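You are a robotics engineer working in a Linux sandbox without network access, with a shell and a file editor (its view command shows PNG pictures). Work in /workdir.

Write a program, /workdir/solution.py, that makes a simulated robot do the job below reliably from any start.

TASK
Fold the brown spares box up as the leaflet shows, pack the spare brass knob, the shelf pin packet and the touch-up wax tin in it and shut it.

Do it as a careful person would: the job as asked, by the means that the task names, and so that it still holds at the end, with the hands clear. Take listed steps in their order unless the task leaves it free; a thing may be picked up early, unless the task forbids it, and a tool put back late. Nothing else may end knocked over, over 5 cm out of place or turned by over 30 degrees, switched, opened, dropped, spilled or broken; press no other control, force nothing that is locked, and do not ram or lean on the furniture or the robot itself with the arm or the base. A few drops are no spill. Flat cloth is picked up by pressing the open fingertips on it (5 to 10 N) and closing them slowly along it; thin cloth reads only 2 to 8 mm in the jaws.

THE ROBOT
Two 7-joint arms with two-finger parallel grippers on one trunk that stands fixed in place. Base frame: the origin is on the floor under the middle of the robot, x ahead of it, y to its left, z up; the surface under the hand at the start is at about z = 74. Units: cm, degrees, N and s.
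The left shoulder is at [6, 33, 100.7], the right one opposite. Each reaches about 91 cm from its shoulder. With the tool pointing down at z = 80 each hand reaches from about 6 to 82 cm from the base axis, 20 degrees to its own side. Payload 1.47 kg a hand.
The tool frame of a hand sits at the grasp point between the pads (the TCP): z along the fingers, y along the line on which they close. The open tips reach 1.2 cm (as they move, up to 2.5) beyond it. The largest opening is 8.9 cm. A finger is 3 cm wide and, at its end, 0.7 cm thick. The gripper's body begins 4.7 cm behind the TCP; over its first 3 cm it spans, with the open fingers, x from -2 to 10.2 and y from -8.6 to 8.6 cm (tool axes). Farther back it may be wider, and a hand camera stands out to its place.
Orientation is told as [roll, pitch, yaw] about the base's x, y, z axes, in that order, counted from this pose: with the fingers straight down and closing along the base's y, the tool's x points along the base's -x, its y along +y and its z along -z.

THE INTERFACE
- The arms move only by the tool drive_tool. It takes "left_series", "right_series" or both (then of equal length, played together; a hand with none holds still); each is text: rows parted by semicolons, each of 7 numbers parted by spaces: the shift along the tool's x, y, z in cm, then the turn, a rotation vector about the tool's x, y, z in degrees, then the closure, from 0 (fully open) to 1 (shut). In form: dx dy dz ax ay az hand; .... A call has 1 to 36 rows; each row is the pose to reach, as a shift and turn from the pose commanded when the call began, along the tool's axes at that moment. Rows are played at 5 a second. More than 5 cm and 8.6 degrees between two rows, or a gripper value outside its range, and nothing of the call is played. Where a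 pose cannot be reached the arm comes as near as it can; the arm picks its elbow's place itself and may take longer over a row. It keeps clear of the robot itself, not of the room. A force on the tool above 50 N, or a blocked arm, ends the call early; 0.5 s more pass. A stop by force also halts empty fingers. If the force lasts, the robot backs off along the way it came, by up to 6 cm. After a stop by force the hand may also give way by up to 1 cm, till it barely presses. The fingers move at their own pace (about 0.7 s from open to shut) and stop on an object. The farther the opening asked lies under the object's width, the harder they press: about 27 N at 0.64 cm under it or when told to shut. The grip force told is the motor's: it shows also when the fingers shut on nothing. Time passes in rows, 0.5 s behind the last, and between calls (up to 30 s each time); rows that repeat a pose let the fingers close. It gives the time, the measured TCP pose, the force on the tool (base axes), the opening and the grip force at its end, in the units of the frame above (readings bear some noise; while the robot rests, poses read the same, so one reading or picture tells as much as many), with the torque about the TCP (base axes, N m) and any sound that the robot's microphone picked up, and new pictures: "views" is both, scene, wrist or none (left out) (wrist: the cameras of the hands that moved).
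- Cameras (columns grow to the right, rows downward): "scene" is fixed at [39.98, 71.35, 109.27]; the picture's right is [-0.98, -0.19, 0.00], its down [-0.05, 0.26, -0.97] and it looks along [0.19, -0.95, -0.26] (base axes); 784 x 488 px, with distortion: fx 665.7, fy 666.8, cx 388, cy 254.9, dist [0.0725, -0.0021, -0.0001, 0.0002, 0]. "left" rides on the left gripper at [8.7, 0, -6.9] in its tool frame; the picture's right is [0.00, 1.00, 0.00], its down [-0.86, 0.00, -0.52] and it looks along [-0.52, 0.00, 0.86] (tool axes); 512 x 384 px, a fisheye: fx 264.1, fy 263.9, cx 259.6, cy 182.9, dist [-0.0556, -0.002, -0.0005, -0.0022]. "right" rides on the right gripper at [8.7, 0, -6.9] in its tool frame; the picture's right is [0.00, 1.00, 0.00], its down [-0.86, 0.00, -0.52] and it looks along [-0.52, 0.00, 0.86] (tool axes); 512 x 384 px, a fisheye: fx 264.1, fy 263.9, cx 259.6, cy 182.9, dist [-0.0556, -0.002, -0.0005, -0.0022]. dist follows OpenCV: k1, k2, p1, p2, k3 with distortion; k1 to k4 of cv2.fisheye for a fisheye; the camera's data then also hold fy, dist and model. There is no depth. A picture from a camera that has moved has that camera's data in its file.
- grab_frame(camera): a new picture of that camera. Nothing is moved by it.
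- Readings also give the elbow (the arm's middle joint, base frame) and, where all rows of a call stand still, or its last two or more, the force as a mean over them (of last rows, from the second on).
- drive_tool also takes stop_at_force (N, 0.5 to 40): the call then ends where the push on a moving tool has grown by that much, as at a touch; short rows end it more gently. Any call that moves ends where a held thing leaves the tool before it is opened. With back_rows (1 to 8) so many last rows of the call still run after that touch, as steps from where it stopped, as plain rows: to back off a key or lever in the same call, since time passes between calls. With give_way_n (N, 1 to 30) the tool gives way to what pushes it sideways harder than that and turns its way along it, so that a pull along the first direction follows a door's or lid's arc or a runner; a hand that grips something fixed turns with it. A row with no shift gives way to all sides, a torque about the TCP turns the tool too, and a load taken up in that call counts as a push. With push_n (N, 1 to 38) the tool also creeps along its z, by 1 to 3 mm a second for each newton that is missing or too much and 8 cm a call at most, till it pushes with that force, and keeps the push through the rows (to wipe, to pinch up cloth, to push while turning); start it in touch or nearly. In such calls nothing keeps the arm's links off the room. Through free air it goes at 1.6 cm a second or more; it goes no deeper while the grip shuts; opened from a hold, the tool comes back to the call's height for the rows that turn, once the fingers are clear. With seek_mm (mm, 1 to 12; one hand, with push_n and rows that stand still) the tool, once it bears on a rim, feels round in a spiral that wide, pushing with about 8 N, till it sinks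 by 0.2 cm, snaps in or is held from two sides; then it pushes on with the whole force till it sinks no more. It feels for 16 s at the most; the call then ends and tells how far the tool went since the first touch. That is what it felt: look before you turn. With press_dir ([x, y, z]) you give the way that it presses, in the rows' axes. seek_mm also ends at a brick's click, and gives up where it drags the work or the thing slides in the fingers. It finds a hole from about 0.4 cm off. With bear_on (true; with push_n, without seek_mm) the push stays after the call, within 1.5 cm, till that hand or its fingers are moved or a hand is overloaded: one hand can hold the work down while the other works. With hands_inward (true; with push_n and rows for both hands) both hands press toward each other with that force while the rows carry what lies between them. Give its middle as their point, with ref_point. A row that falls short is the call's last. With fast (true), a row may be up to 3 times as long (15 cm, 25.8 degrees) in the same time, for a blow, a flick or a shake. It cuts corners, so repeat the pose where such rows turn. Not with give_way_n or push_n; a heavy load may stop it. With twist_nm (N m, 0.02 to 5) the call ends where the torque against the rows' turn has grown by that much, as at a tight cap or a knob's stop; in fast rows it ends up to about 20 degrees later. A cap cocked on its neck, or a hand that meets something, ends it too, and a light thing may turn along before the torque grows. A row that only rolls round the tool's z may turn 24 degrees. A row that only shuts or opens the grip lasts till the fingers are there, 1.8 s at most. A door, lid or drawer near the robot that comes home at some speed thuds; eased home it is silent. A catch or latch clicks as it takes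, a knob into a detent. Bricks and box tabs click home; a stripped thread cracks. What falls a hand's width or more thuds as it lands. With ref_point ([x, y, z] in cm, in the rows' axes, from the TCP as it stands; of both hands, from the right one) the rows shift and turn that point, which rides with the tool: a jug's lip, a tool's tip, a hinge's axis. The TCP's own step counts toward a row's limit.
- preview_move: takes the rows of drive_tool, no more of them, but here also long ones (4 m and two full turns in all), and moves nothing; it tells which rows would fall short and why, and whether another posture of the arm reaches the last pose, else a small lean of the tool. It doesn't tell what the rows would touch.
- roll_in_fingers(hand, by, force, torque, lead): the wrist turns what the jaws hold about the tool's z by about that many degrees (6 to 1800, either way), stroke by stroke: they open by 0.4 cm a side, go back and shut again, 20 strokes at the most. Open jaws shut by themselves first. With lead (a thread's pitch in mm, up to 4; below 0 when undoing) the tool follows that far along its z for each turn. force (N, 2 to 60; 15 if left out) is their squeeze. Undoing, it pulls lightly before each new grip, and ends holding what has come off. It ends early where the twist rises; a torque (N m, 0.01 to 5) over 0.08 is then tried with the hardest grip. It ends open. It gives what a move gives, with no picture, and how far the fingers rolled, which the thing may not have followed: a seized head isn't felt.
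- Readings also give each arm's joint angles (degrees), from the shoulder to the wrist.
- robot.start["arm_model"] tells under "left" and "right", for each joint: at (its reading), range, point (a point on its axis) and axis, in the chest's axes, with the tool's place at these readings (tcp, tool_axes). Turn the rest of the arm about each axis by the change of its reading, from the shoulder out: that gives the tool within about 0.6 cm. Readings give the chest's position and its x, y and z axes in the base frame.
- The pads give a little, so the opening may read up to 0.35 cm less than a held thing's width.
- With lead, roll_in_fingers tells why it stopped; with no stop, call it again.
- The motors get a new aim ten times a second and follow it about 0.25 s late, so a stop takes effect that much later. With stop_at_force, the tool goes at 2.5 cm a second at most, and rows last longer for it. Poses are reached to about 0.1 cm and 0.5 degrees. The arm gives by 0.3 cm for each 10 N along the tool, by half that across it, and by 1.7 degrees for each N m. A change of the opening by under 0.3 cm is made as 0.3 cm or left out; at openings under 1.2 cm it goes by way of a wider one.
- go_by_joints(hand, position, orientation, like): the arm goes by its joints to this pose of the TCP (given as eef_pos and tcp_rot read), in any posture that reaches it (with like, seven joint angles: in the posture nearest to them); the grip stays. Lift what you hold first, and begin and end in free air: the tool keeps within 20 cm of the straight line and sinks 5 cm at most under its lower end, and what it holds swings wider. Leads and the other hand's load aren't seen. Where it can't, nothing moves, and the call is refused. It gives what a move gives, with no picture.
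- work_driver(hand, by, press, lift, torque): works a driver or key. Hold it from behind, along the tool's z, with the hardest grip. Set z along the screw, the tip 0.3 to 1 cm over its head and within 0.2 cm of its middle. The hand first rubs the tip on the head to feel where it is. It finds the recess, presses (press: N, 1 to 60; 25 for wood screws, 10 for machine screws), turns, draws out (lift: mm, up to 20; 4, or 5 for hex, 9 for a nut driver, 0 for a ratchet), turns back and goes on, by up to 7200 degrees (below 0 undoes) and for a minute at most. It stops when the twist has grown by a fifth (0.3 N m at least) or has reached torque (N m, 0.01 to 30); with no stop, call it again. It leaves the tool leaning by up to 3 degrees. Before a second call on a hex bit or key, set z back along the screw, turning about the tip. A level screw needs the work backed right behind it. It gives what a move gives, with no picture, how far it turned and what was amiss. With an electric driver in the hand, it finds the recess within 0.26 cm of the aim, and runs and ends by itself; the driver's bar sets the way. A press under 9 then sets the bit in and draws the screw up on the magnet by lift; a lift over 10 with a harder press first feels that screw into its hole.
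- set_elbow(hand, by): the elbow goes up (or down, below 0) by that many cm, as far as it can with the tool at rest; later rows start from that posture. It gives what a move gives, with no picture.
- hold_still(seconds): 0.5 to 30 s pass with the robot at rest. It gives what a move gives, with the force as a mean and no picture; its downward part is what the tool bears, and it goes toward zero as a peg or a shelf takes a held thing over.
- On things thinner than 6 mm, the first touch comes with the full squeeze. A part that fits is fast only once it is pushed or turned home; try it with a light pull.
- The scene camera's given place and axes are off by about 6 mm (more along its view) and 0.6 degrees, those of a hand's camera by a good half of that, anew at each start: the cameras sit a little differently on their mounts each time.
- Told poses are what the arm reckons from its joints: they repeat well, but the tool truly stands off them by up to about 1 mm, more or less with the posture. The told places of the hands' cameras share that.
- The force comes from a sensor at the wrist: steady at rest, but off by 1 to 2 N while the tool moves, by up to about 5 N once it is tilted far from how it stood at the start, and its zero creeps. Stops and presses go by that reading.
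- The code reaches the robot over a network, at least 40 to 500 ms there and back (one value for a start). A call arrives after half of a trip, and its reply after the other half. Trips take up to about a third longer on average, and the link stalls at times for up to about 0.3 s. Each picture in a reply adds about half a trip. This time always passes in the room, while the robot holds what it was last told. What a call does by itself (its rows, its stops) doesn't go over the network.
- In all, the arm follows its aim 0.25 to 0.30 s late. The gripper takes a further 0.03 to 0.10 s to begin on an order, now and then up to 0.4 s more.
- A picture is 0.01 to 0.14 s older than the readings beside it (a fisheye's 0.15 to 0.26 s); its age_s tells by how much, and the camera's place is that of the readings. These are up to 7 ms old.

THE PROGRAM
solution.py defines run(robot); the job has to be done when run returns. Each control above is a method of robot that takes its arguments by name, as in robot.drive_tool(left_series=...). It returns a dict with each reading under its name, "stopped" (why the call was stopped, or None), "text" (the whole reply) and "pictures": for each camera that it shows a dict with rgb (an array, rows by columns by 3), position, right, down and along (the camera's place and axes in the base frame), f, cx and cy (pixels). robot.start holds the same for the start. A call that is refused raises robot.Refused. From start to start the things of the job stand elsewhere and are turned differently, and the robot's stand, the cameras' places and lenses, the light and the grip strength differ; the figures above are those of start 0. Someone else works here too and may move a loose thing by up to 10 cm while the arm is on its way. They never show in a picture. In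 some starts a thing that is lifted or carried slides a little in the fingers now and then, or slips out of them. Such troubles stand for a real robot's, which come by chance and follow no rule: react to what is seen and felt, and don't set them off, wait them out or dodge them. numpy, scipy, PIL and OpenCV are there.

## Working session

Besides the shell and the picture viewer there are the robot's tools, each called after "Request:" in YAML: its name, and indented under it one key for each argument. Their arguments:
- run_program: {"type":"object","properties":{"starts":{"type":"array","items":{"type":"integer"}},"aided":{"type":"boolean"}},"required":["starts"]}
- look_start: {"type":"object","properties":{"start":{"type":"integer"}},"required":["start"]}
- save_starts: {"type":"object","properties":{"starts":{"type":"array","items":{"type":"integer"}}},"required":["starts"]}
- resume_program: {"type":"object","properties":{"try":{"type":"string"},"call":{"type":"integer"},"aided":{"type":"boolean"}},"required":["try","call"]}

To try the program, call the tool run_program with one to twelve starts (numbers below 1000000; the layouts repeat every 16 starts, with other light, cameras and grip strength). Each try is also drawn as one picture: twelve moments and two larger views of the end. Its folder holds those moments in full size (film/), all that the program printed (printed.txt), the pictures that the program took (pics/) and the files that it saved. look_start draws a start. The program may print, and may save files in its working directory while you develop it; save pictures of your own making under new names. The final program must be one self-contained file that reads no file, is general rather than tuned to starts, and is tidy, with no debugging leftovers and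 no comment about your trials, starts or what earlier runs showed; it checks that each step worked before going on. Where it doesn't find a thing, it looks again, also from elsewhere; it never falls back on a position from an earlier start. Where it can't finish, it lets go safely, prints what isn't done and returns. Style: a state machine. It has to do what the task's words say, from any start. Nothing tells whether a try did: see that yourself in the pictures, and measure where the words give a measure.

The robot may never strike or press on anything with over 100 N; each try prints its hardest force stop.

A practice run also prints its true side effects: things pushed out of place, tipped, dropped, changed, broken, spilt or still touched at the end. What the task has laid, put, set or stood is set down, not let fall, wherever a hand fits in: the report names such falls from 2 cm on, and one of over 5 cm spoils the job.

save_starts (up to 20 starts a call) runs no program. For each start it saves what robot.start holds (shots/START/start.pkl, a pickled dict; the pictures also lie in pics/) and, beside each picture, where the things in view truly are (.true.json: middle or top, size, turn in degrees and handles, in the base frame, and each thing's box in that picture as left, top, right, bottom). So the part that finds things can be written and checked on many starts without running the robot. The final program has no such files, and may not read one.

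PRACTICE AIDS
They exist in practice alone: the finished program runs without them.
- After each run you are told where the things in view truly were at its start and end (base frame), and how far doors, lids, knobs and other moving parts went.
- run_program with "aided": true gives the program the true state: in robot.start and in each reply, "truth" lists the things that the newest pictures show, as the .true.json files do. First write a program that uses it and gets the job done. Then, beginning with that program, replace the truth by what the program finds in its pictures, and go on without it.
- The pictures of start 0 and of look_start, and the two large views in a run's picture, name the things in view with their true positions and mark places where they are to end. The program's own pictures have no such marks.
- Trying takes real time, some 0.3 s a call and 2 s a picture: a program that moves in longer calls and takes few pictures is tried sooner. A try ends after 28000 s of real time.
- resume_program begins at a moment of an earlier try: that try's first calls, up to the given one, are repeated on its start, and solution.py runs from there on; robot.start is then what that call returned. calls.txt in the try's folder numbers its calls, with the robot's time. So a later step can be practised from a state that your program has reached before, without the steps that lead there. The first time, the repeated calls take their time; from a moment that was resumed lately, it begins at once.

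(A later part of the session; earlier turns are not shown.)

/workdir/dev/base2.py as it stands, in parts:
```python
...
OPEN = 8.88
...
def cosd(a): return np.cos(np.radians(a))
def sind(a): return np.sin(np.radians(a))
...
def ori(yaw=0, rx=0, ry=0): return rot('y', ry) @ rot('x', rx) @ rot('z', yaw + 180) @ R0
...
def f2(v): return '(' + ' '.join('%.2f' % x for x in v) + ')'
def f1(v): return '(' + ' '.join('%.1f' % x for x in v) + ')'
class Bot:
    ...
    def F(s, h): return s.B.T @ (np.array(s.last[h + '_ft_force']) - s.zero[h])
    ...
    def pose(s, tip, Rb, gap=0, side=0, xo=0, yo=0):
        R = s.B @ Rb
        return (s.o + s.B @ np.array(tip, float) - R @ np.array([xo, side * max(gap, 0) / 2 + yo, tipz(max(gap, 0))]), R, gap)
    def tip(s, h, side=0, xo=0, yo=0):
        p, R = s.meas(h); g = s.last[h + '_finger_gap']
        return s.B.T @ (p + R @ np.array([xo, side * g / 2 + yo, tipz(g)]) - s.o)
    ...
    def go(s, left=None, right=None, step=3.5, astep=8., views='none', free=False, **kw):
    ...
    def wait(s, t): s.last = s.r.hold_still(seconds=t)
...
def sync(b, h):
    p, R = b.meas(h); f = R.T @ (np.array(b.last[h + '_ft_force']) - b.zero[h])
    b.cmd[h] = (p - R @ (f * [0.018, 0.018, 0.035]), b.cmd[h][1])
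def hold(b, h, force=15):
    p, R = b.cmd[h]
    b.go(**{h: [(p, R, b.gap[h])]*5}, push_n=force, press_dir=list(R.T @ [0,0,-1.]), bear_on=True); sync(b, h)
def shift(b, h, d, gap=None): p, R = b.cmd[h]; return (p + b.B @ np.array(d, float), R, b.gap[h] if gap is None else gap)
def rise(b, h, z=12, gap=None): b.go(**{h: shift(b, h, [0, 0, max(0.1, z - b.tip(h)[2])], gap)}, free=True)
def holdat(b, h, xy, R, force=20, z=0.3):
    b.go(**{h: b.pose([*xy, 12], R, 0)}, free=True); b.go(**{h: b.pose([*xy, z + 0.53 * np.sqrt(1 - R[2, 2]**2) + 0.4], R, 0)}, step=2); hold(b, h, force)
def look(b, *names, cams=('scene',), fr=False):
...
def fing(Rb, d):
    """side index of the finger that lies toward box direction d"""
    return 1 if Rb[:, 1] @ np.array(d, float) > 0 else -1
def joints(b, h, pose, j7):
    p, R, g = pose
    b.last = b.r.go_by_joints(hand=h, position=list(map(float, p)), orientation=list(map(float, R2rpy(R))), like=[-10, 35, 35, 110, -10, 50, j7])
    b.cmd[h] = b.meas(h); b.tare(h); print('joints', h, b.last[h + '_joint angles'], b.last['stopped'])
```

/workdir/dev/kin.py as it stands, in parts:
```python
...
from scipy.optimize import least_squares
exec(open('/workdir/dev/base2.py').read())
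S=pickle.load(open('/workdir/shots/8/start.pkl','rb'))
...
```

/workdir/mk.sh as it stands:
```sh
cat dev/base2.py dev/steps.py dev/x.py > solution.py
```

Request:
resume_program:
  try: "013_start8"
  call: 21
  aided: true

```text
start 8: the program ran to its end; ended at 167 s after 79 calls; force stops 0; side effects: none; picture: runs/017_start8/film.png
truly, at the start (base frame, cm): brown spares box middle [48.3, -14.8, 74.1], turned 169.0 degrees; spare brass knob middle [55.2, 18.6, 75.8], turned 115.0 degrees; brown spares box inside top [48.2, -14.9, 74.3], turned 169.0 degrees; shelf pin packet middle [48.1, 15.3, 75.3], turned 121.0 degrees; touch-up wax tin middle [41.1, 12.0, 75.3], turned 115.0 degrees; brown spares box right side middle [37.9, -12.7, 74.1], turned to -0.0 degrees (shut 90.0, open 0.0); brown spares box front wall middle [50.2, -5.4, 74.1], turned to -0.0 degrees (shut 90.0, open 0.0); spares dish middle [48.1, 15.3, 74.7], turned 115.0 degrees; brown spares box back wall middle [46.4, -24.1, 74.1], turned to -0.0 degrees (shut 90.0, open 0.0); brown spares box right front ear middle [39.9, -3.1, 74.1], turned to -0.0 degrees (shut 90.0, open 0.0); brown spares box right back ear middle [36.0, -22.0, 74.1], turned to 0.0 degrees (shut 90.0, open 0.0); brown spares box wall top middle [50.7, -2.7, 74.1], turned to -0.0 degrees (shut 90.0, open 0.0); brown spares box left side middle [58.6, -16.8, 74.1], turned to -0.0 degrees (shut 90.0, open 0.0); brown spares box inner wall middle [51.2, 0.0, 74.1], turned to 0.0 degrees (shut 90.0, open 0.0); brown spares box left front ear middle [60.5, -7.3, 74.1], turned to -0.0 degrees (shut 90.0, open 0.0); brown spares box left back ear middle [56.7, -26.2, 74.1], turned to 0.0 degrees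 (shut 90.0, open 0.0)
truly, at the end (base frame, cm): brown spares box middle [48.7, -14.6, 74.2], turned 168.0 degrees; spare brass knob middle [55.2, 18.6, 75.8], turned 115.0 degrees; brown spares box inside top [48.6, -14.7, 74.3], turned 168.0 degrees; shelf pin packet middle [48.1, 15.3, 75.3], turned 121.0 degrees; touch-up wax tin middle [41.1, 12.0, 75.3], turned 115.0 degrees; brown spares box right front ear middle [43.5, -6.8, 77.6], turned to 94.6 degrees (shut 90.0, open 0.0); brown spares box left front ear middle [56.1, -9.1, 77.4], turned to 89.1 degrees (shut 90.0, open 0.0); brown spares box front wall middle [50.6, -5.2, 74.2], turned to 0.0 degrees (shut 90.0, open 0.0); brown spares box wall top middle [51.1, -2.5, 74.2], turned to 0.4 degrees (shut 90.0, open 0.0); brown spares box inner wall middle [51.7, 0.1, 74.2], turned to -0.0 degrees (shut 90.0, open 0.0); brown spares box right side middle [39.6, -12.7, 76.3], turned to 63.3 degrees (shut 90.0, open 0.0); brown spares box left side middle [57.4, -16.4, 76.4], turned to 71.1 degrees (shut 90.0, open 0.0); brown spares box lid flap middle [43.2, -41.2, 74.2], turned to -0.0 degrees (shut 90.0, open 0.0); brown spares box right back ear middle [40.7, -19.9, 77.5], turned to 91.0 degrees (shut 90.0, open 0.0); brown spares box left back ear middle [53.6, -22.4, 77.3], turned to 92.1 degrees (shut 90.0, open 0.0); brown spares box lid middle [45.0, -32.8, 74.2], turned to 0.0 degrees (shut 90.0, open 0.0)
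truly, parts that move: brown spares box right side turns from 90 (shut) to 0 (open) degrees: -0 at the start, -0 to 123.8 on the way, 63.3 at the end; brown spares box front wall turns from 90 (shut) to 0 (open) degrees: -0 at the start, -0 to -0 on the way, 0 at the end; brown spares box back wall turns from 90 (shut) to 0 (open) degrees: -0 at the start, -0.1 to 0.7 on the way, -0 at the end; brown spares box right front ear turns from 90 (shut) to 0 (open) degrees: -0 at the start, -0 to 160.9 on the way, 94.6 at the end; brown spares box right back ear turns from 90 (shut) to 0 (open) degrees: 0 at the start, 0 to 155 on the way, 91 at the end; brown spares box wall top turns from 90 (shut) to 0 (open) degrees: -0 at the start, -0 to 0.4 on the way, 0.4 at the end; brown spares box left side turns from 90 (shut) to 0 (open) degrees: -0 at the start, -0 to 134.1 on the way, 71.1 at the end; brown spares box inner wall turns from 90 (shut) to 0 (open) degrees: 0 at the start, 0 to 0 on the way, -0 at the end
BW=0 FW=0 LBE=0 LFE=0 LLW=0 LS=31 RBE=0 RFE=0 RS=42 WT=0 box=[48.3, -14.6, 74.2] 169.0 0
joints left [-27.8, 10.4, 59.8, 117.9, 12.5, 50.5, -77.5] None
joints right [-2.8, -14.1, -9.9, 138.2, 26.6, 59.2, -165.9] None
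(9.1 2.0 24.8)
side 1 (2.8 -1.6 2.2) RS=124 box=[48.8, -14.6, 74.1] 168.0 0
side -1 (-2.9 -0.1 0.2) LS=134 RS=72 box=[48.7, -14.5, 74.1] 168.0 0
BW=0 FW=0 L=1 LBE=-1 LFE=0 LLW=0 LS=78 RBE=0 RLW=0 RS=72 WT=0 box=[48.7, -14.5, 74.1] 169.0 0 [10.9, 48.8, 36.5, 84.6, -12.0, 44.6, -58.1]
RFE (-0.4 -0.6 1.3) RFE=91 RS=78 box=[48.7, -14.5, 74.1] 168.0 0
RFE (0.5 1.1 0.8) 1.78 0.6 RFE=161 RS=86 box=[48.7, -14.5, 74.2] 168.0 0
RFE RFE=95 RS=65 box=[48.7, -14.5, 74.1] 168.0 0
LFE (0.1 -0.3 0.0) LFE=92 LS=84 box=[48.7, -14.5, 74.1] 168.0 0
LFE (-4.5 1.4 -0.8) 2.45 2.6 LFE=152 LS=94 box=[48.7, -14.5, 74.2] 169.0 1
LFE LFE=89 LS=68 box=[48.7, -14.5, 74.1] 169.0 0
BW=0 FW=0 L=1 LBE=-1 LFE=89 LLW=0 LS=68 RBE=0 RLW=0 RS=65 WT=0 box=[48.7, -14.5, 74.1] 169.0 0
BW=0 FW=0 IW=0 L=0 LBE=-1 LFE=89 LS=68 RBE=0 RFE=95 RS=65 WT=0 box=[48.7, -14.7, 74.2] 168.0 0
RBE (0.1 0.6 -0.2) RBE=90 RS=79 box=[48.7, -14.7, 74.2] 168.0 0
RBE (0.8 0.1 0.4) 1.99 1.8 RBE=155 RS=89 box=[48.7, -14.7, 74.2] 168.0 0
RBE RBE=91 RS=63 box=[48.7, -14.7, 74.2] 168.0 0
LBE (-0.3 1.3 -0.9) LBE=88 LS=84 box=[48.7, -14.7, 74.2] 168.0 0
LBE (-1.4 0.7 1.0) 1.78 1.2 LBE=157 LS=90 box=[48.7, -14.7, 74.1] 168.0 0
LBE LBE=92 LS=71 box=[48.7, -14.7, 74.2] 168.0 0
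BW=0 FW=0 IW=0 LBE=92 LFE=89 LLW=0 LS=71 RBE=91 RFE=95 RS=63 WT=0 box=[48.7, -14.7, 74.2] 168.0 0
OFF left [-0.28  0.46 -0.51] (0.2 0.1 -0.3)
FW=0 IW=0 L=0 LBE=92 LF=0 LFE=89 LS=71 RBE=91 RFE=95 RS=63 WT=0 box=[48.7, -14.6, 74.2] 168.0 0
```

```bash
cd /workdir; cat runs/014_start8/printed.txt | cut -c1-260 | tail -45; cat runs/015_start8/printed.txt | cut -c1-260
```

```text
BW=0 FW=0 LBE=0 LFE=0 LLW=0 LS=31 RBE=0 RFE=0 RS=42 WT=0 box=([48.3, -14.6, 74.2], 169.0, 0)
[ 4.22 -3.87 14.9 ]
['40:M0.037', '50:M0.059', '60:M0.081', '70:M0.114', '80:M0.087'] 90:M0.114 RS=88
['85:M0.087', '80:M0.090', '70:M0.063', '60:M0.056', '50:M0.019', '40:M-0.004'] 20:M0.021 RS=46
['60:M0.076', '70:M0.068', '80:M0.081', '90:M0.123', '100:M0.133', '110:M0.145'] 120:M0.105 RS=115
['115:M0.085', '110:M0.094', '100:M0.066', '90:M0.063', '80:M0.036', '70:M0.025', '60:M0.009'] 40:M0.021 RS=59
['90:M0.083', '110:M0.132', '130:M0.135', '140:M0.193'] 150:M0.438 RS=142
['145:M0.198', '140:M0.105', '130:M0.066', '120:M0.048', '110:M0.045', '100:M0.033', '90:M0.035', '80:M0.014'] 60:M0.019 RS=77
['140:M0.169', '150:M0.432']
150:M0.342
150:M0.337
150:M0.319
60:M-0.002 RS=86
['150:M0.334', '160:M0.679', '170:M0.857'] 175:M1.295 RS=157
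60:M0.004 RS=90
BW=0 FW=0 IW=0 LBE=0 LFE=0 LS=31 RBE=-28 RFE=-31 RLW=0 RS=90 WT=0 box=([48.7, -14.9, 74.1], 170.0, 0)
BW=0 FW=0 LBE=0 LFE=0 LLW=0 LS=31 RBE=0 RFE=0 RS=42 WT=0 box=([48.3, -14.6, 74.2], 169.0, 0)
[ 4.37 -4.65 15.  ]
134:M0.118 RFE=0 RS=131 40:M0.020 RFE=0 RS=66
134:M0.110 40:M0.017 134:M0.109 40:M0.025 134:M0.089 40:M0.029 RFE=0 RS=72
5 134:M0.100 134:M0.088 40:M0.021 RFE=0 RS=77
15 134:M0.089 134:M0.094 40:M0.016 RFE=0 RS=77
30 134:M0.113 134:M0.091 40:M0.021 RFE=0 RS=77
30 134:M0.105 134:M0.098 40:M0.023 RFE=0 RS=77
BW=0 FW=0 IW=0 LBE=0 LFE=0 LS=31 RBE=0 RFE=0 RLW=0 RS=77 WT=0 box=([48.6, -14.9, 74.1], 169.0, 0)
```

View /workdir/runs/017_start8/film.png

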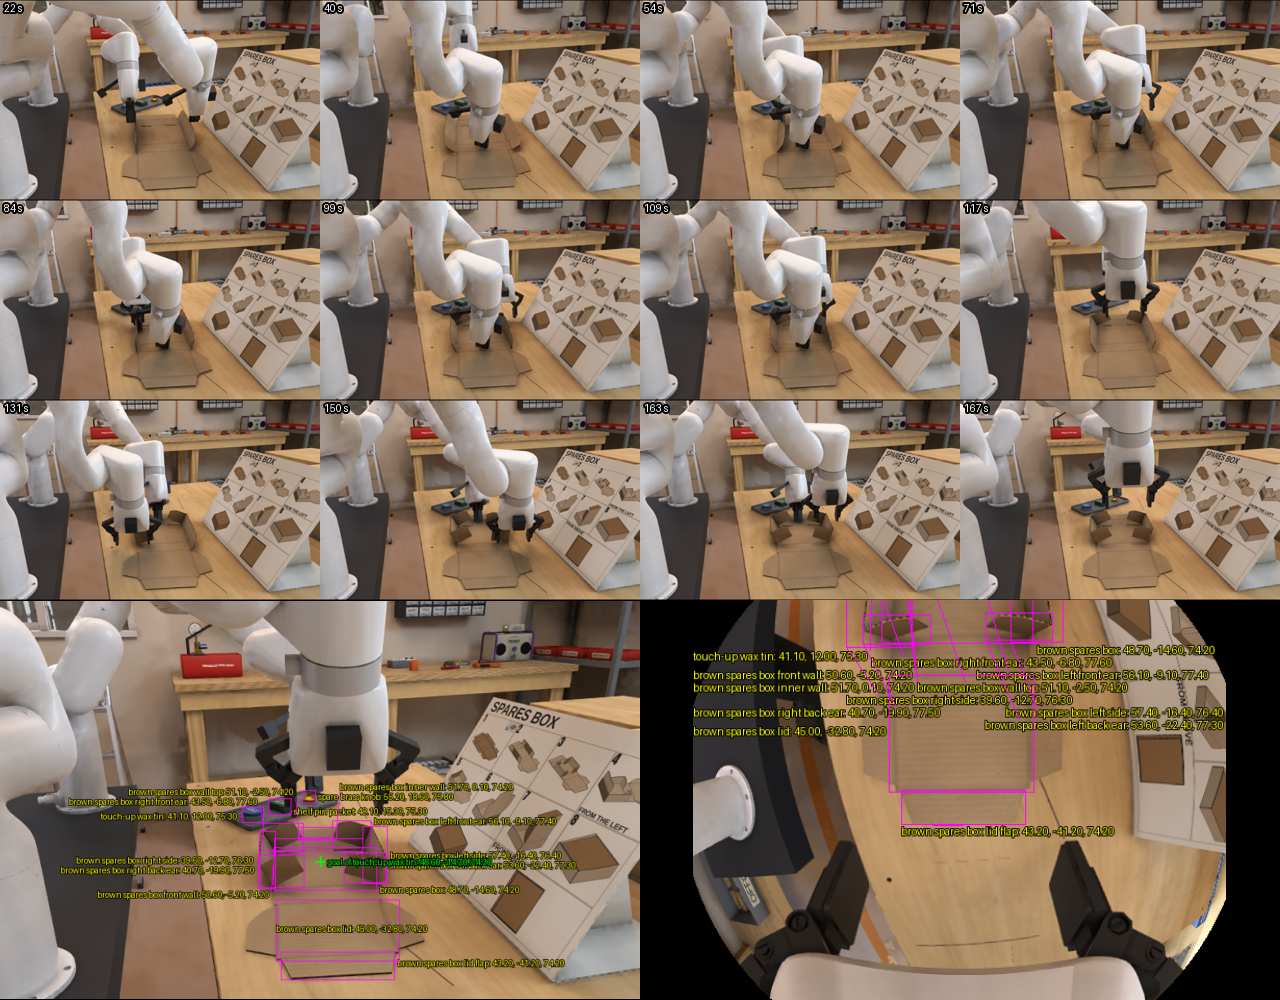

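```bash
cd /workdir; python3 - <<'EOF'
s=open('/workdir/dev/base2.py').read()
a=s.index('def hold(b'); e=s.index('def shift(')
s=s[:a]+'''def push(b, h, d, force, way=None, rows=5, **kw):
    p, R = b.cmd[h]; d = b.B @ np.array(d, float)
    b.go(**{h: way or [(p, R, b.gap[h])] * rows}, push_n=force, press_dir=list(R.T @ d / np.linalg.norm(d)), **kw); sync(b, h)
def hold(b, h, force=15):
    push(b, h, [0, 0, -1], force * 0.4, bear_on=True); f0 = b.F(h); k = 1.5
    for i in range(2):
        f = b.F(h); push(b, h, [0, 0, -1], force, [shift(b, h, [f[0] * k / 22, f[1] * k / 22, 0])] * 5, bear_on=True); k = 1
    print('hold', h, f1(f0), f1(f), f1(b.F(h)))
'''+s[e:]
open('/workdir/dev/base2.py','w').write(s)
EOF
cat > dev/steps.py <<'EOF'
def fold_side(b, h, sx, R, y, a0=25, top=132):
    f = fing(R, [sx, 0, 0]); zl = 1.5 * abs(R[2, 0])
    def P(a):
        if a < 85: x = 8.15 + 4.82 * cosd(a) + 0.15 * sind(a); z = max(0.6, 4.82 * sind(a) - 1.4)
        else: r = 3.8; x = 8.15 + r * cosd(a) + 0.15 * sind(a); z = 0.15 + r * sind(a) - 0.15 * cosd(a)
        return b.pose([sx * x, y, z + zl], R, OPEN, f)
    b.go(**{h: b.pose([sx * 13.6, y, 7], R, OPEN, f)}, free=True)
    b.go(**{h: b.pose([sx * 13.6, y, 0.6 + zl], R, OPEN, f)}, step=2)
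    b.go(**{h: [P(a) for a in np.linspace(a0, top, 14)]}, step=1.0)
    print('side', sx, f1(b.F(h)), look(b, 'RS', 'LS'))
    push(b, h, [-sx * 0.35, 0, -0.94], 10, rows=25); print(f1(b.F(h)), f2(b.tip(h, f)), look(b, 'RS', 'LS', 'RFE', 'LFE', 'RBE', 'LBE'))
    b.go(**{h: [P(a) for a in np.linspace(top, 65, 6)] + [b.pose([sx * 11, y, 7], R, OPEN, f)]}, step=1.5, free=True)
def fold_ear(b, h, sx, sy, R, top=150):
    f = fing(R, [-sx, 0, 0]); r = 4.0 if sy < 0 else 3.7; z = 2.0
    def P(a):
        x = 8.2 - r * sind(a) + 0.15 * cosd(a) + 1.2 * np.clip((90 - a) / 30, 0, 1); y = 6.82 + r * cosd(a) + 0.15 * sind(a) + 1.5
        g = min(OPEN, np.interp(a, [0, 105, 120, 180], [20, 10.5, 8.4, 8.4]) - x)
        if a < 105: g = min(OPEN, np.interp(a, [60, 105], [14, 10.5]) - x)
        return b.pose([sx * x, sy * y, z], R, g, f)
    b.go(**{h: b.pose([sx * 12.0, sy * (8.32 + r), 7.5], R, OPEN, f)}, free=True)
    b.go(**{h: b.pose([sx * 12.0, sy * (8.32 + r), z], R, OPEN, f)}, step=2)
    nm = ('R' if sx > 0 else 'L') + ('B' if sy > 0 else 'F') + 'E'; sd = nm[0] + 'S'
    b.go(**{h: [P(a) for a in [*np.linspace(0, 105, 9), *np.linspace(110, top, 9)]]}, step=1.0)
    print(nm, f1(b.F(h)), b.last[h + '_finger_gap'], b.last[h + '_gripper_force'], look(b, nm, sd)); b.wait(5)
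    y = sy * (6.82 + r * cosd(top) + 1.6)
    b.go(**{h: [b.pose([sx * (8.3 - 3.2), y, z], R, 5.0, f), b.pose([sx * (8.3 - 3.2), y, 7.5], R, 5.0, f)]}, step=1.0)
    print(nm, look(b, nm, sd))
FR = ('FW', 'WT', 'IW', 'RS', 'LS', 'RFE', 'LFE')
def lift_front(b):
    h = 'left'; R = ori(0); L = 10.23
    P = lambda y, z, R=R: b.pose([0, y, z], R, 0, yo=0.53 * fing(R, [0, 1, 0]))
    b.go(left=P(-18.2, 8), free=True); b.go(left=P(-18.2, 0.6), free=True); b.go(left=P(-18.2, -0.06), step=0.3); print(f1(b.F(h)), f2(b.tip(h)))
    b.go(left=P(-17.3, -0.06), step=0.3); print(f1(b.F(h)), f2(b.tip(h)))
    push(b, h, [0, 1, 0], 13); print(f1(b.F(h)), f2(b.tip(h)))
    for a0, a1, N in ((0, 8, 13), (8, 16, 13), (16, 26, 9)):
        push(b, h, [0, 1, 0], N, [shift(b, h, [0, L * (cosd(a0) - cosd(a)), L * (sind(a) - sind(a0))]) for a in np.linspace(a0, a1, 6)[1:]])
        print(a1, f1(b.F(h)), f2(b.tip(h)), look(b, *FR, cams=('scene', 'right')))
    return P, L
EOF
cat > dev/x.py <<'EOF'
def run(robot):
    b = Bot(robot); print(look(b, fr=True))
    b.go(left=shift(b,'left',[1,0,12]),right=shift(b,'right',[-1,0,12]),free=True)
    L=ori(90,20); R=ori(-90,-20)
    b.go(right=b.pose([-6,16,18],ori(0,-25)),left=b.pose([6,-14,18],ori(0,0)),free=True)
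    joints(b,'left',b.pose([4,-16,18],L),-50); joints(b,'right',b.pose([-10,18,18],ori(-30,-25)),-140)
    holdat(b,'right',[0,10],ori(-30,-25),25)
    fold_side(b,'left',1,L,-3); fold_side(b,'left',-1,L,-3); print(look(b),b.last['left_joint angles'])
    fold_ear(b,'left',1,-1,L,145); fold_ear(b,'left',-1,-1,L,145); print(look(b))
    b.go(left=b.pose([0,-12,12],L,0),free=True); rise(b,'right')
    b.go(right=b.pose([0,16,14],R,OPEN),free=True)
    holdat(b,'left',[0,-10],ori(30,25),25); print(look(b,fr=True))
    fold_ear(b,'right',1,1,R,153); fold_ear(b,'right',-1,1,R,153); print(look(b))
    rise(b,'left'); b.go(left=b.pose([0,-20,12],ori(0),0),free=True)
    holdat(b,'right',[0,2.5],ori(0,-22),25); print(look(b,fr=True))
    lift_front(b)
EOF
sh mk.sh
```

```text
(no output)
```

Request:
resume_program:
  try: "013_start8"
  call: 21
  aided: true

```text
start 8: the program ran to its end; ended at 188 s after 86 calls; force stops 0; side effects: spares box is still touched; spares box inner is still touched; picture: runs/018_start8/film.png
truly, at the start (base frame, cm): brown spares box middle [48.3, -14.8, 74.1], turned 169.0 degrees; spare brass knob middle [55.2, 18.6, 75.8], turned 115.0 degrees; brown spares box inside top [48.2, -14.9, 74.3], turned 169.0 degrees; shelf pin packet middle [48.1, 15.3, 75.3], turned 121.0 degrees; touch-up wax tin middle [41.1, 12.0, 75.3], turned 115.0 degrees; brown spares box right side middle [37.9, -12.7, 74.1], turned to -0.0 degrees (shut 90.0, open 0.0); brown spares box front wall middle [50.2, -5.4, 74.1], turned to -0.0 degrees (shut 90.0, open 0.0); spares dish middle [48.1, 15.3, 74.7], turned 115.0 degrees; brown spares box back wall middle [46.4, -24.1, 74.1], turned to -0.0 degrees (shut 90.0, open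 0.0); brown spares box right front ear middle [39.9, -3.1, 74.1], turned to -0.0 degrees (shut 90.0, open 0.0); brown spares box right back ear middle [36.0, -22.0, 74.1], turned to 0.0 degrees (shut 90.0, open 0.0); brown spares box wall top middle [50.7, -2.7, 74.1], turned to -0.0 degrees (shut 90.0, open 0.0); brown spares box left side middle [58.6, -16.8, 74.1], turned to -0.0 degrees (shut 90.0, open 0.0); brown spares box inner wall middle [51.2, 0.0, 74.1], turned to 0.0 degrees (shut 90.0, open 0.0); brown spares box left front ear middle [60.5, -7.3, 74.1], turned to -0.0 degrees (shut 90.0, open 0.0); brown spares box left back ear middle [56.7, -26.2, 74.1], turned to 0.0 degrees (shut 90.0, open 0.0)
truly, at the end (base frame, cm): brown spares box middle [48.0, -14.5, 74.1], turned 169.0 degrees; spare brass knob middle [55.2, 18.6, 75.8], turned 115.0 degrees; brown spares box inside top [48.0, -14.6, 74.3], turned 169.0 degrees; shelf pin packet middle [48.1, 15.3, 75.3], turned 121.0 degrees; touch-up wax tin middle [41.1, 12.0, 75.3], turned 115.0 degrees; brown spares box inner wall middle [50.8, -0.5, 77.0], turned to 13.9 degrees (shut 90.0, open 0.0); brown spares box back wall middle [46.1, -23.8, 74.1], turned to 0.0 degrees (shut 90.0, open 0.0); brown spares box left back ear middle [52.7, -22.4, 77.2], turned to 89.4 degrees (shut 90.0, open 0.0); brown spares box wall top middle [50.4, -2.5, 75.3], turned to 15.0 degrees (shut 90.0, open 0.0); brown spares box right back ear middle [40.6, -19.9, 77.2], turned to 89.9 degrees (shut 90.0, open 0.0); brown spares box front wall middle [49.9, -5.1, 74.7], turned to 12.0 degrees (shut 90.0, open 0.0); brown spares box left side middle [56.6, -16.2, 76.5], turned to 74.4 degrees (shut 90.0, open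 0.0); brown spares box right side middle [39.4, -12.7, 76.5], turned to 75.3 degrees (shut 90.0, open 0.0); brown spares box right front ear middle [43.6, -6.4, 77.2], turned to 85.6 degrees (shut 90.0, open 0.0); brown spares box left front ear middle [55.3, -8.7, 77.2], turned to 84.3 degrees (shut 90.0, open 0.0); brown spares box lid middle [44.3, -32.7, 74.1], turned to -0.0 degrees (shut 90.0, open 0.0)
truly, parts that move: brown spares box right side turns from 90 (shut) to 0 (open) degrees: -0 at the start, -0 to 142.6 on the way, 75.3 at the end; brown spares box front wall turns from 90 (shut) to 0 (open) degrees: -0 at the start, -0 to 12 on the way, 12 at the end; brown spares box back wall turns from 90 (shut) to 0 (open) degrees: -0 at the start, -0.1 to 0.1 on the way, 0 at the end; brown spares box right front ear turns from 90 (shut) to 0 (open) degrees: -0 at the start, -12.9 to 146.1 on the way, 85.6 at the end; brown spares box right back ear turns from 90 (shut) to 0 (open) degrees: 0 at the start, -13.1 to 153.4 on the way, 89.9 at the end; brown spares box wall top turns from 90 (shut) to 0 (open) degrees: -0 at the start, -0 to 15 on the way, 15 at the end; brown spares box left side turns from 90 (shut) to 0 (open) degrees: -0 at the start, -0 to 142.2 on the way, 74.4 at the end; brown spares box inner wall turns from 90 (shut) to 0 (open) degrees: 0 at the start, 0 to 13.9 on the way, 13.9 at the end
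BW=0 FW=0 LBE=0 LFE=0 LLW=0 LS=31 RBE=0 RFE=0 RS=42 WT=0 box=[48.3, -14.6, 74.2] 169.0 0
joints left [-27.8, 10.4, 59.8, 117.9, 12.5, 50.5, -77.5] None
joints right [-47.6, 5.9, 35.7, 118.1, 25.3, 60.0, -164.4] None
hold right (2.6 -0.7 9.3) (8.1 2.1 25.3) (2.2 -0.1 26.3)
side 1 (3.8 -0.4 0.4) LS=31 RS=127 box=[48.3, -14.6, 74.1] 168.0 0
(2.9 -1.4 9.0) (5.18 -2.97 2.88) LBE=0 LS=31 RBE=-13 RFE=-13 RS=143 box=[48.4, -14.6, 74.1] 168.0 0
side -1 (-3.4 -0.8 0.2) LS=127 RS=81 box=[48.3, -14.6, 74.2] 169.0 0
(-3.4 -0.8 8.7) (-5.54 -2.97 2.84) LBE=-12 LFE=-12 LS=142 RBE=0 RFE=0 RS=81 box=[48.3, -14.6, 74.1] 169.0 0
BW=0 FW=0 L=0 LBE=-1 LFE=-1 LLW=0 LS=81 RBE=0 RLW=0 RS=81 WT=0 box=[48.3, -14.6, 74.1] 169.0 0 [11.1, 48.7, 36.2, 85.5, -12.1, 44.2, -58.1]
RFE (-0.0 -0.3 0.9) 2.52 0.6 RFE=146 RS=88 box=[48.3, -14.6, 74.1] 169.0 0
RFE RFE=86 RS=72 box=[48.3, -14.6, 74.2] 169.0 0
LFE (-1.4 -2.1 0.2) 2.52 0.7 LFE=145 LS=91 box=[48.3, -14.6, 74.2] 169.0 0
LFE LFE=84 LS=73 box=[48.3, -14.6, 74.1] 169.0 0
BW=0 FW=0 L=0 LBE=-1 LFE=84 LLW=0 LS=73 RBE=0 RLW=0 RS=72 WT=0 box=[48.3, -14.6, 74.1] 169.0 0
hold left (2.6 -1.8 9.5) (6.8 -4.4 24.6) (1.9 -0.7 24.8)
BW=0 FW=0 IW=0 L=0 LBE=-1 LFE=84 LS=73 RBE=0 RFE=86 RS=72 WT=0 box=[48.2, -14.6, 74.2] 168.0 0
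RBE (-0.1 0.9 0.7) 1.89 0.5 RBE=153 RS=90 box=[48.2, -14.6, 74.2] 168.0 0
RBE RBE=90 RS=75 box=[48.2, -14.6, 74.2] 168.0 0
LBE (-0.5 -0.2 0.3) 1.96 0.4 LBE=152 LS=88 box=[48.2, -14.6, 74.2] 168.0 0
LBE LBE=89 LS=74 box=[48.2, -14.6, 74.2] 168.0 0
BW=0 FW=0 IW=0 LBE=89 LFE=84 LLW=0 LS=74 RBE=90 RFE=86 RS=75 WT=0 box=[48.2, -14.6, 74.2] 168.0 0
OFF left [-0.51  0.65 -0.85] (-0.1 -0.2 0.1)
hold right (3.5 2.1 10.1) (4.0 1.4 25.1) (2.5 1.1 24.9)
BW=0 FW=0 IW=0 L=0 LBE=89 LFE=84 LS=74 RBE=90 RFE=86 RS=75 WT=0 box=[48.0, -14.3, 74.1] 169.0 0
(1.4 -0.4 2.3) (-0.03 -18.72 0.04)
(-0.0 -1.0 1.9) (-0.02 -17.86 0.02)
(4.5 -12.6 7.1) (-0.07 -17.72 -0.00)
8 (1.3 -12.5 1.0) (-0.12 -17.51 1.10) FW=1 IW=6 LFE=84 LS=74 RFE=86 RS=75 WT=6 box=[48.0, -14.4, 74.1] 169.0 0
16 (0.8 -11.0 2.5) (-0.11 -16.96 2.65) FW=3 IW=13 LFE=84 LS=74 RFE=86 RS=75 WT=14 box=[48.0, -14.4, 74.1] 169.0 0
26 (0.4 -7.3 1.9) (-0.11 -16.34 4.31) FW=12 IW=14 LFE=84 LS=74 RFE=86 RS=75 WT=15 box=[48.0, -14.5, 74.1] 169.0 0
```

```bash
cd /workdir; tail -22 runs/018_start8/calls.txt | tr '\n' ';'
python3 - <<'EOF'
s=open('/workdir/dev/steps.py').read()
s=s[:s.index('def lift_front')]+'''def lift_front(b):
    h = 'left'; L = 10.23
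    def P(y, z, lean=0, up=0):
        R = ori(0, lean); return b.pose([0, y + up * sind(lean), z - up * cosd(lean)], R, 0, yo=0.53 * fing(R, [0, 1, 0]))
    st = lambda *a: print(*a, f1(b.F(h)), f2(b.tip(h)), look(b, *FR, cams=('scene', 'right')))
    b.go(left=P(-18.2, 8), free=True); b.go(left=P(-18.2, 0.6), free=True); b.go(left=[P(-18.2, -0.06), P(-17.2, -0.06)], step=0.3)
    push(b, h, [0, 1, 0], 12)
    push(b, h, [0, 1, 0], 10, [shift(b, h, [0, L * (1 - cosd(a)), L * sind(a)]) for a in np.linspace(0, 12, 8)[1:]]); st(12)
    def A(a):
        r = L - np.interp(a, [12, 35], [0.45, 0.1])
        return P(-7.17 - r * cosd(a) - 0.15 * sind(a), 0.15 + r * sind(a), np.interp(a, [12, 40], [0, 30]), np.interp(a, [12, 40, 90], [0.25, 0.8, 1.3]))
    for a0, a1 in ((12, 25), (25, 45), (45, 70), (70, 90)):
        b.go(left=[A(a) for a in np.linspace(a0, a1, 6)[1:]], step=0.7); st(a1)
    def T(a):
        if a <= 90: return P(-7.17 + 4.1 * sind(a) - 0.15 * cosd(a), 4.97 + 4.1 * cosd(a) + 0.15 * sind(a), 30)
        return P(-6.5 + 3.6 * sind(a) - 0.15 * cosd(a), 4.97 + 3.6 * cosd(a) + 0.15 * sind(a), 30)
    for a0, a1 in ((0, 30), (30, 60), (60, 85), (85, 105)):
        b.go(left=[T(a) for a in np.linspace(a0, a1, 5)[1:]], step=0.6); st('T', a1)
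'''
open('/workdir/dev/steps.py','w').write(s)
EOF
cat > dev/x.py <<'EOF'
def run(robot):
    b = Bot(robot); print(look(b, fr=True))
    lift_front(b)
EOF
sh mk.sh
```

```text
86 160.7 s drive_tool;87 162.4 s drive_tool;88 168.6 s drive_tool;89 171.2 s drive_tool;90 172.8 s drive_tool;91 174.5 s drive_tool;92 176.1 s drive_tool;93 176.2 s grab_frame;94 177.2 s drive_tool;95 178.6 s drive_tool;96 179.8 s drive_tool;97 181.2 s drive_tool;98 182.8 s drive_tool;99 184.5 s drive_tool;100 184.5 s grab_frame;101 184.7 s grab_frame;102 186.3 s drive_tool;103 186.4 s grab_frame;104 186.5 s grab_frame;105 188.2 s drive_tool;106 188.3 s grab_frame;107 188.4 s grab_frame;
```

Request:
resume_program:
  try: "018_start8"
  call: 92
  aided: true

```text
start 8: the program ran to its end; ended at 199 s after 32 calls; force stops 0; side effects: spares box is still touched; picture: runs/019_start8/film.png
truly, at the start (base frame, cm): brown spares box middle [48.3, -14.8, 74.1], turned 169.0 degrees; spare brass knob middle [55.2, 18.6, 75.8], turned 115.0 degrees; brown spares box inside top [48.2, -14.9, 74.3], turned 169.0 degrees; shelf pin packet middle [48.1, 15.3, 75.3], turned 121.0 degrees; touch-up wax tin middle [41.1, 12.0, 75.3], turned 115.0 degrees; brown spares box right side middle [37.9, -12.7, 74.1], turned to -0.0 degrees (shut 90.0, open 0.0); brown spares box front wall middle [50.2, -5.4, 74.1], turned to -0.0 degrees (shut 90.0, open 0.0); spares dish middle [48.1, 15.3, 74.7], turned 115.0 degrees; brown spares box back wall middle [46.4, -24.1, 74.1], turned to -0.0 degrees (shut 90.0, open 0.0); brown spares box right front ear middle [39.9, -3.1, 74.1], turned to -0.0 degrees (shut 90.0, open 0.0); brown spares box right back ear middle [36.0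, -22.0, 74.1], turned to 0.0 degrees (shut 90.0, open 0.0); brown spares box wall top middle [50.7, -2.7, 74.1], turned to -0.0 degrees (shut 90.0, open 0.0); brown spares box left side middle [58.6, -16.8, 74.1], turned to -0.0 degrees (shut 90.0, open 0.0); brown spares box inner wall middle [51.2, 0.0, 74.1], turned to 0.0 degrees (shut 90.0, open 0.0); brown spares box left front ear middle [60.5, -7.3, 74.1], turned to -0.0 degrees (shut 90.0, open 0.0); brown spares box left back ear middle [56.7, -26.2, 74.1], turned to 0.0 degrees (shut 90.0, open 0.0)
truly, at the end (base frame, cm): brown spares box middle [48.0, -14.4, 74.1], turned 169.0 degrees; spare brass knob middle [55.2, 18.6, 75.8], turned 115.0 degrees; brown spares box inside top [48.0, -14.6, 74.3], turned 169.0 degrees; shelf pin packet middle [48.1, 15.3, 75.3], turned 121.0 degrees; touch-up wax tin middle [41.1, 12.0, 75.3], turned 115.0 degrees; brown spares box back wall middle [46.1, -23.8, 74.1], turned to 0.0 degrees (shut 90.0, open 0.0); brown spares box left back ear middle [52.7, -22.4, 77.2], turned to 88.6 degrees (shut 90.0, open 0.0); brown spares box right front ear middle [43.5, -6.3, 77.3], turned to 85.0 degrees (shut 90.0, open 0.0); brown spares box right back ear middle [40.6, -19.9, 77.2], turned to 89.2 degrees (shut 90.0, open 0.0); brown spares box left front ear middle [55.3, -8.6, 77.3], turned to 84.2 degrees (shut 90.0, open 0.0); brown spares box front wall middle [49.9, -5.0, 74.2], turned to 0.2 degrees (shut 90.0, open 0.0); brown spares box left side middle [56.6, -16.1, 76.5], turned to 74.2 degrees (shut 90.0, open 0.0); brown spares box right side middle [39.4, -12.7, 76.5], turned to 74.1 degrees (shut 90.0, open 0.0); brown spares box wall top middle [50.4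, -2.3, 74.2], turned to 2.8 degrees (shut 90.0, open 0.0); brown spares box inner wall middle [51.0, 0.3, 74.3], turned to -1.5 degrees (shut 90.0, open 0.0); brown spares box lid middle [44.3, -32.7, 74.2], turned to -0.0 degrees (shut 90.0, open 0.0)
truly, parts that move: brown spares box right side turns from 90 (shut) to 0 (open) degrees: -0 at the start, -0 to 142.5 on the way, 74.1 at the end; brown spares box front wall turns from 90 (shut) to 0 (open) degrees: -0 at the start, -0 to 12.5 on the way, 0.2 at the end; brown spares box back wall turns from 90 (shut) to 0 (open) degrees: -0 at the start, -0.5 to -0 on the way, 0 at the end; brown spares box right front ear turns from 90 (shut) to 0 (open) degrees: -0 at the start, -12.6 to 145.8 on the way, 85 at the end; brown spares box right back ear turns from 90 (shut) to 0 (open) degrees: 0 at the start, -12.9 to 152.8 on the way, 89.2 at the end; brown spares box wall top turns from 90 (shut) to 0 (open) degrees: -0 at the start, -0 to 12.6 on the way, 2.8 at the end; brown spares box left side turns from 90 (shut) to 0 (open) degrees: -0 at the start, -0 to 142.4 on the way, 74.2 at the end; brown spares box inner wall turns from 90 (shut) to 0 (open) degrees: 0 at the start, -1.6 to 11.5 on the way, -1.5 at the end
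BW=0 FW=0 IW=0 L=0 LBE=89 LFE=84 LS=74 RBE=89 RFE=85 RS=74 WT=0 box=[48.0, -14.4, 74.1] 169.0 0
12 (0.6 -9.2 1.1) (-0.11 -17.47 1.98) FW=4 IW=8 LFE=84 LS=74 RFE=85 RS=74 WT=8 box=[48.0, -14.4, 74.1] 169.0 0
25 (-0.9 -6.2 1.5) (-0.10 -16.65 3.95) FW=12 IW=12 LFE=84 LS=74 RFE=85 RS=74 WT=13 box=[48.0, -14.4, 74.1] 169.0 0
45 (-0.1 -0.0 -0.2) (0.09 -14.03 6.47) FW=0 IW=-2 LFE=84 LS=74 RFE=85 RS=74 WT=3 box=[48.0, -14.4, 74.1] 169.0 0
70 (-0.2 -0.1 0.0) (0.07 -10.21 8.58) FW=0 IW=-2 LFE=84 LS=74 RFE=85 RS=74 WT=3 box=[48.0, -14.4, 74.1] 169.0 0
90 (-0.0 -0.3 0.0) (0.11 -6.67 9.08) FW=0 IW=-2 LFE=84 LS=74 RFE=85 RS=74 WT=3 box=[48.0, -14.4, 74.1] 169.0 0
T 30 (-0.1 -0.1 0.0) (0.06 -5.27 8.47) FW=0 IW=-2 LFE=84 LS=74 RFE=85 RS=74 WT=3 box=[48.0, -14.4, 74.1] 169.0 0
T 60 (-0.0 -0.5 -0.1) (0.08 -3.71 7.04) FW=0 IW=-2 LFE=84 LS=74 RFE=85 RS=74 WT=3 box=[48.0, -14.4, 74.1] 169.0 0
T 85 (-0.2 -0.1 -0.2) (0.05 -3.07 5.38) FW=0 IW=-2 LFE=84 LS=74 RFE=85 RS=74 WT=3 box=[48.0, -14.4, 74.1] 169.0 0
T 105 (-0.1 -0.1 0.0) (0.10 -2.99 4.12) FW=0 IW=-2 LFE=84 LS=74 RFE=85 RS=74 WT=3 box=[48.0, -14.4, 74.1] 169.0 0
```

```bash
cd /workdir; python3 - <<'EOF'
s=open('/workdir/dev/steps.py').read()
a=s.index('    def A(a):'); e=s.index('    def T(a):')
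s=s[:a]+'''    def A(a):
        r = np.interp(a, [10, 22, 40, 70, 90], [9.75, 9.3, 8.6, 8.4, 8.6])
        return P(-7.17 - r * cosd(a) - 0.15 * sind(a), 0.15 + r * sind(a), np.interp(a, [10, 26], [0, 32]))
    for a0, a1 in ((11, 18), (18, 26), (26, 45), (45, 70), (70, 90)):
        b.go(left=[A(a) for a in np.linspace(a0, a1, 6)[1:]], step=0.7, astep=4); st(a1)
'''+s[e:]
open('/workdir/dev/steps.py','w').write(s)
EOF
sh mk.sh
```

```text
(no output)
```

Request:
resume_program:
  try: "018_start8"
  call: 92
  aided: true

```text
start 8: the program ran to its end; ended at 200 s after 35 calls; force stops 0; side effects: spares box is still touched; spares box inner is still touched; picture: runs/020_start8/film.png
truly, at the start (base frame, cm): brown spares box middle [48.3, -14.8, 74.1], turned 169.0 degrees; spare brass knob middle [55.2, 18.6, 75.8], turned 115.0 degrees; brown spares box inside top [48.2, -14.9, 74.3], turned 169.0 degrees; shelf pin packet middle [48.1, 15.3, 75.3], turned 121.0 degrees; touch-up wax tin middle [41.1, 12.0, 75.3], turned 115.0 degrees; brown spares box right side middle [37.9, -12.7, 74.1], turned to -0.0 degrees (shut 90.0, open 0.0); brown spares box front wall middle [50.2, -5.4, 74.1], turned to -0.0 degrees (shut 90.0, open 0.0); spares dish middle [48.1, 15.3, 74.7], turned 115.0 degrees; brown spares box back wall middle [46.4, -24.1, 74.1], turned to -0.0 degrees (shut 90.0, open 0.0); brown spares box right front ear middle [39.9, -3.1, 74.1], turned to -0.0 degrees (shut 90.0, open 0.0); brown spares box right back ear middle [36.0, -22.0, 74.1], turned to 0.0 degrees (shut 90.0, open 0.0); brown spares box wall top middle [50.7, -2.7, 74.1], turned to -0.0 degrees (shut 90.0, open 0.0); brown spares box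 left side middle [58.6, -16.8, 74.1], turned to -0.0 degrees (shut 90.0, open 0.0); brown spares box inner wall middle [51.2, 0.0, 74.1], turned to 0.0 degrees (shut 90.0, open 0.0); brown spares box left front ear middle [60.5, -7.3, 74.1], turned to -0.0 degrees (shut 90.0, open 0.0); brown spares box left back ear middle [56.7, -26.2, 74.1], turned to 0.0 degrees (shut 90.0, open 0.0)
truly, at the end (base frame, cm): brown spares box middle [48.0, -14.4, 74.1], turned 169.0 degrees; spare brass knob middle [55.2, 18.6, 75.8], turned 115.0 degrees; brown spares box inside top [48.0, -14.6, 74.3], turned 169.0 degrees; shelf pin packet middle [48.1, 15.3, 75.3], turned 121.0 degrees; touch-up wax tin middle [41.1, 12.0, 75.3], turned 115.0 degrees; brown spares box inner wall middle [48.8, -10.7, 79.6], turned to 33.4 degrees (shut 90.0, open 0.0); brown spares box wall top middle [49.3, -8.1, 79.2], turned to 46.8 degrees (shut 90.0, open 0.0); brown spares box front wall middle [49.4, -7.6, 76.6], turned to 94.7 degrees (shut 90.0, open 0.0); brown spares box back wall middle [46.1, -23.8, 74.1], turned to 0.0 degrees (shut 90.0, open 0.0); brown spares box left back ear middle [52.5, -22.4, 77.0], turned to 88.6 degrees (shut 90.0, open 0.0); brown spares box right back ear middle [40.8, -20.0, 77.0], turned to 89.2 degrees (shut 90.0, open 0.0); brown spares box right front ear middle [43.2, -7.9, 77.0], turned to 118.2 degrees (shut 90.0, open 0.0); brown spares box left front ear middle [55.0, -10.3, 77.0], turned to 117.5 degrees (shut 90.0, open 0.0); brown spares box left side middle [56.4, -16.1, 76.5], turned to 79.6 degrees (shut 90.0, open 0.0); brown spares box right side middle [39.6, -12.7, 76.5], turned to 79.5 degrees (shut 90.0, open 0.0); brown spares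 box lid middle [44.3, -32.7, 74.2], turned to -0.0 degrees (shut 90.0, open 0.0)
truly, parts that move: brown spares box right side turns from 90 (shut) to 0 (open) degrees: -0 at the start, -0 to 79.5 on the way, 79.5 at the end; brown spares box front wall turns from 90 (shut) to 0 (open) degrees: -0 at the start, -0 to 94.9 on the way, 94.7 at the end; brown spares box back wall turns from 90 (shut) to 0 (open) degrees: -0 at the start, -0 to -0 on the way, 0 at the end; brown spares box right front ear turns from 90 (shut) to 0 (open) degrees: -0 at the start, -0 to 118.2 on the way, 118.2 at the end; brown spares box right back ear turns from 90 (shut) to 0 (open) degrees: 0 at the start, 0 to 89.2 on the way, 89.2 at the end; brown spares box wall top turns from 90 (shut) to 0 (open) degrees: -0 at the start, -0 to 52.2 on the way, 46.8 at the end; brown spares box left side turns from 90 (shut) to 0 (open) degrees: -0 at the start, -0 to 79.6 on the way, 79.6 at the end; brown spares box inner wall turns from 90 (shut) to 0 (open) degrees: 0 at the start, 0 to 33.4 on the way, 33.4 at the end
BW=0 FW=0 IW=0 L=0 LBE=89 LFE=84 LS=74 RBE=89 RFE=85 RS=74 WT=0 box=[48.0, -14.4, 74.1] 169.0 0
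12 (0.6 -9.2 1.1) (-0.11 -17.47 1.98) FW=4 IW=8 LFE=84 LS=74 RFE=85 RS=74 WT=8 box=[48.0, -14.4, 74.1] 169.0 0
18 (0.0 -9.7 2.5) (-0.10 -16.90 3.07) FW=6 IW=13 LFE=84 LS=74 RFE=85 RS=74 WT=14 box=[48.0, -14.4, 74.1] 169.0 0
26 (0.2 -4.6 1.2) (-0.06 -15.67 4.06) FW=11 IW=12 LFE=84 LS=74 RFE=85 RS=74 WT=26 box=[48.0, -14.4, 74.1] 169.0 0
45 (0.1 -3.3 0.6) (0.01 -13.52 6.07) FW=26 IW=14 LFE=84 LS=74 RFE=85 RS=74 WT=34 box=[48.0, -14.4, 74.1] 169.0 0
70 (-0.6 -2.1 0.8) (0.06 -10.24 8.02) FW=53 IW=11 LFE=84 LS=74 RFE=85 RS=74 WT=32 box=[48.0, -14.4, 74.1] 169.0 0
90 (0.6 -1.2 1.1) (0.06 -7.36 8.70) FW=76 IW=8 LFE=85 LS=74 RFE=85 RS=74 WT=26 box=[48.0, -14.4, 74.1] 169.0 0
T 30 (-0.3 -0.9 0.9) (0.09 -5.26 8.61) FW=90 IW=7 LFE=95 LS=74 RFE=95 RS=74 WT=26 box=[48.0, -14.4, 74.1] 169.0 0
T 60 (-0.6 -0.5 4.7) (0.05 -3.70 7.24) FW=94 IW=13 LFE=107 LS=75 RFE=107 RS=75 WT=39 box=[48.0, -14.4, 74.1] 169.0 0
T 85 (4.0 -5.0 14.4) (0.08 -3.12 6.20) FW=95 IW=20 LFE=117 LS=78 RFE=117 RS=78 WT=52 box=[48.0, -14.4, 74.1] 169.0 0
T 105 (11.4 -13.0 31.6) (0.06 -3.06 5.84) FW=95 IW=33 LFE=118 LS=80 RFE=118 RS=79 WT=47 box=[48.0, -14.4, 74.1] 169.0 0
```

```bash
cd /workdir; python3 - <<'EOF'
s=open('/workdir/dev/steps.py').read()
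a=s.index("    y = sy * (6.82 + r * cosd(top) + 1.6)"); e=s.index("    print(nm, look(b, nm, sd))")
s=s[:a]+'''    y = sy * (6.82 + r * cosd(top) + 1.6)
    b.go(**{h: [b.pose([sx * 8.2, y, z], R, 7.5, -f), b.pose([sx * 8.2, y, 4.0], R, 7.5, -f), b.pose([sx * 9.6, y, 7.5], R, OPEN, -f)]}, step=1.0)
'''+s[e:]
s=s.replace("[*np.linspace(0, 105, 9), *np.linspace(110, top, 9)]","[*np.linspace(0, 105, 9), *np.linspace(108, top, 9)]")
a=s.index('    def T(a):')
s=s[:a]
s=s.replace("(45, 70), (70, 90)):","(45, 70), (70, 88)):")
s+='''def chain(f, beta, rho, wt=None):
    wt = min(90, beta * 0.65) if wt is None else wt; y, z = -7.17, 0.15
    for l, a in ((4.81, f), (0.67, f + wt), (rho, f + beta)): y -= l * cosd(a); z += l * sind(a)
    return y - 0.15 * sind(f + beta), z - 0.15 * cosd(f + beta)
def roll_front(b):
    h = 'left'
    def P(y, z, lean, gap):
        R = ori(0, lean); f = fing(R, [0, 1, 0]); return b.pose([0, y, z], R, gap, f, yo=0.3 * f)
    st = lambda *a: print(*a, f1(b.F(h)), f2(b.tip(h, fing(ori(0), [0, 1, 0]))), b.last['left_finger_gap'], look(b, *FR, cams=('scene', 'right')))
    b.go(left=P(*chain(80, 32, 3.9), 32, 6.5), step=0.3); st('open')
    for f, beta, lean in ((90, 45, 30), (90, 62, 28), (86, 78, 25), (83, 92, 20), (83, 102, 15)):
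        b.go(left=P(*chain(f, beta, 4.0), lean, 6.5), step=0.4, astep=3); st(f, beta)
'''
open('/workdir/dev/steps.py','w').write(s)
EOF
cat > dev/x.py <<'EOF'
def run(robot):
    b = Bot(robot); print(look(b, fr=True))
    b.go(left=shift(b,'left',[1,0,12]),right=shift(b,'right',[-1,0,12]),free=True)
    L=ori(90,20); R=ori(-90,-20)
    b.go(right=b.pose([-6,16,18],ori(0,-25)),left=b.pose([6,-14,18],ori(0,0)),free=True)
    joints(b,'left',b.pose([4,-16,18],L),-50); joints(b,'right',b.pose([-10,18,18],ori(-30,-25)),-140)
    holdat(b,'right',[0,10],ori(-30,-25),25)
    fold_side(b,'left',1,L,-3); fold_side(b,'left',-1,L,-3); print(look(b),b.last['left_joint angles'])
    fold_ear(b,'left',1,-1,L,115); fold_ear(b,'left',-1,-1,L,115); print(look(b))
    b.go(left=b.pose([0,-12,12],L,0),free=True); rise(b,'right')
    b.go(right=b.pose([0,16,14],R,OPEN),free=True)
    holdat(b,'left',[0,-10],ori(30,25),25); print(look(b,fr=True))
    fold_ear(b,'right',1,1,R,153); fold_ear(b,'right',-1,1,R,153); print(look(b))
    rise(b,'left'); b.go(left=b.pose([0,-20,12],ori(0),0),free=True)
    holdat(b,'right',[0,2.5],ori(0,-22),25); print(look(b,fr=True))
    lift_front(b); roll_front(b)
EOF
sh mk.sh
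```

```text
(no output)
```

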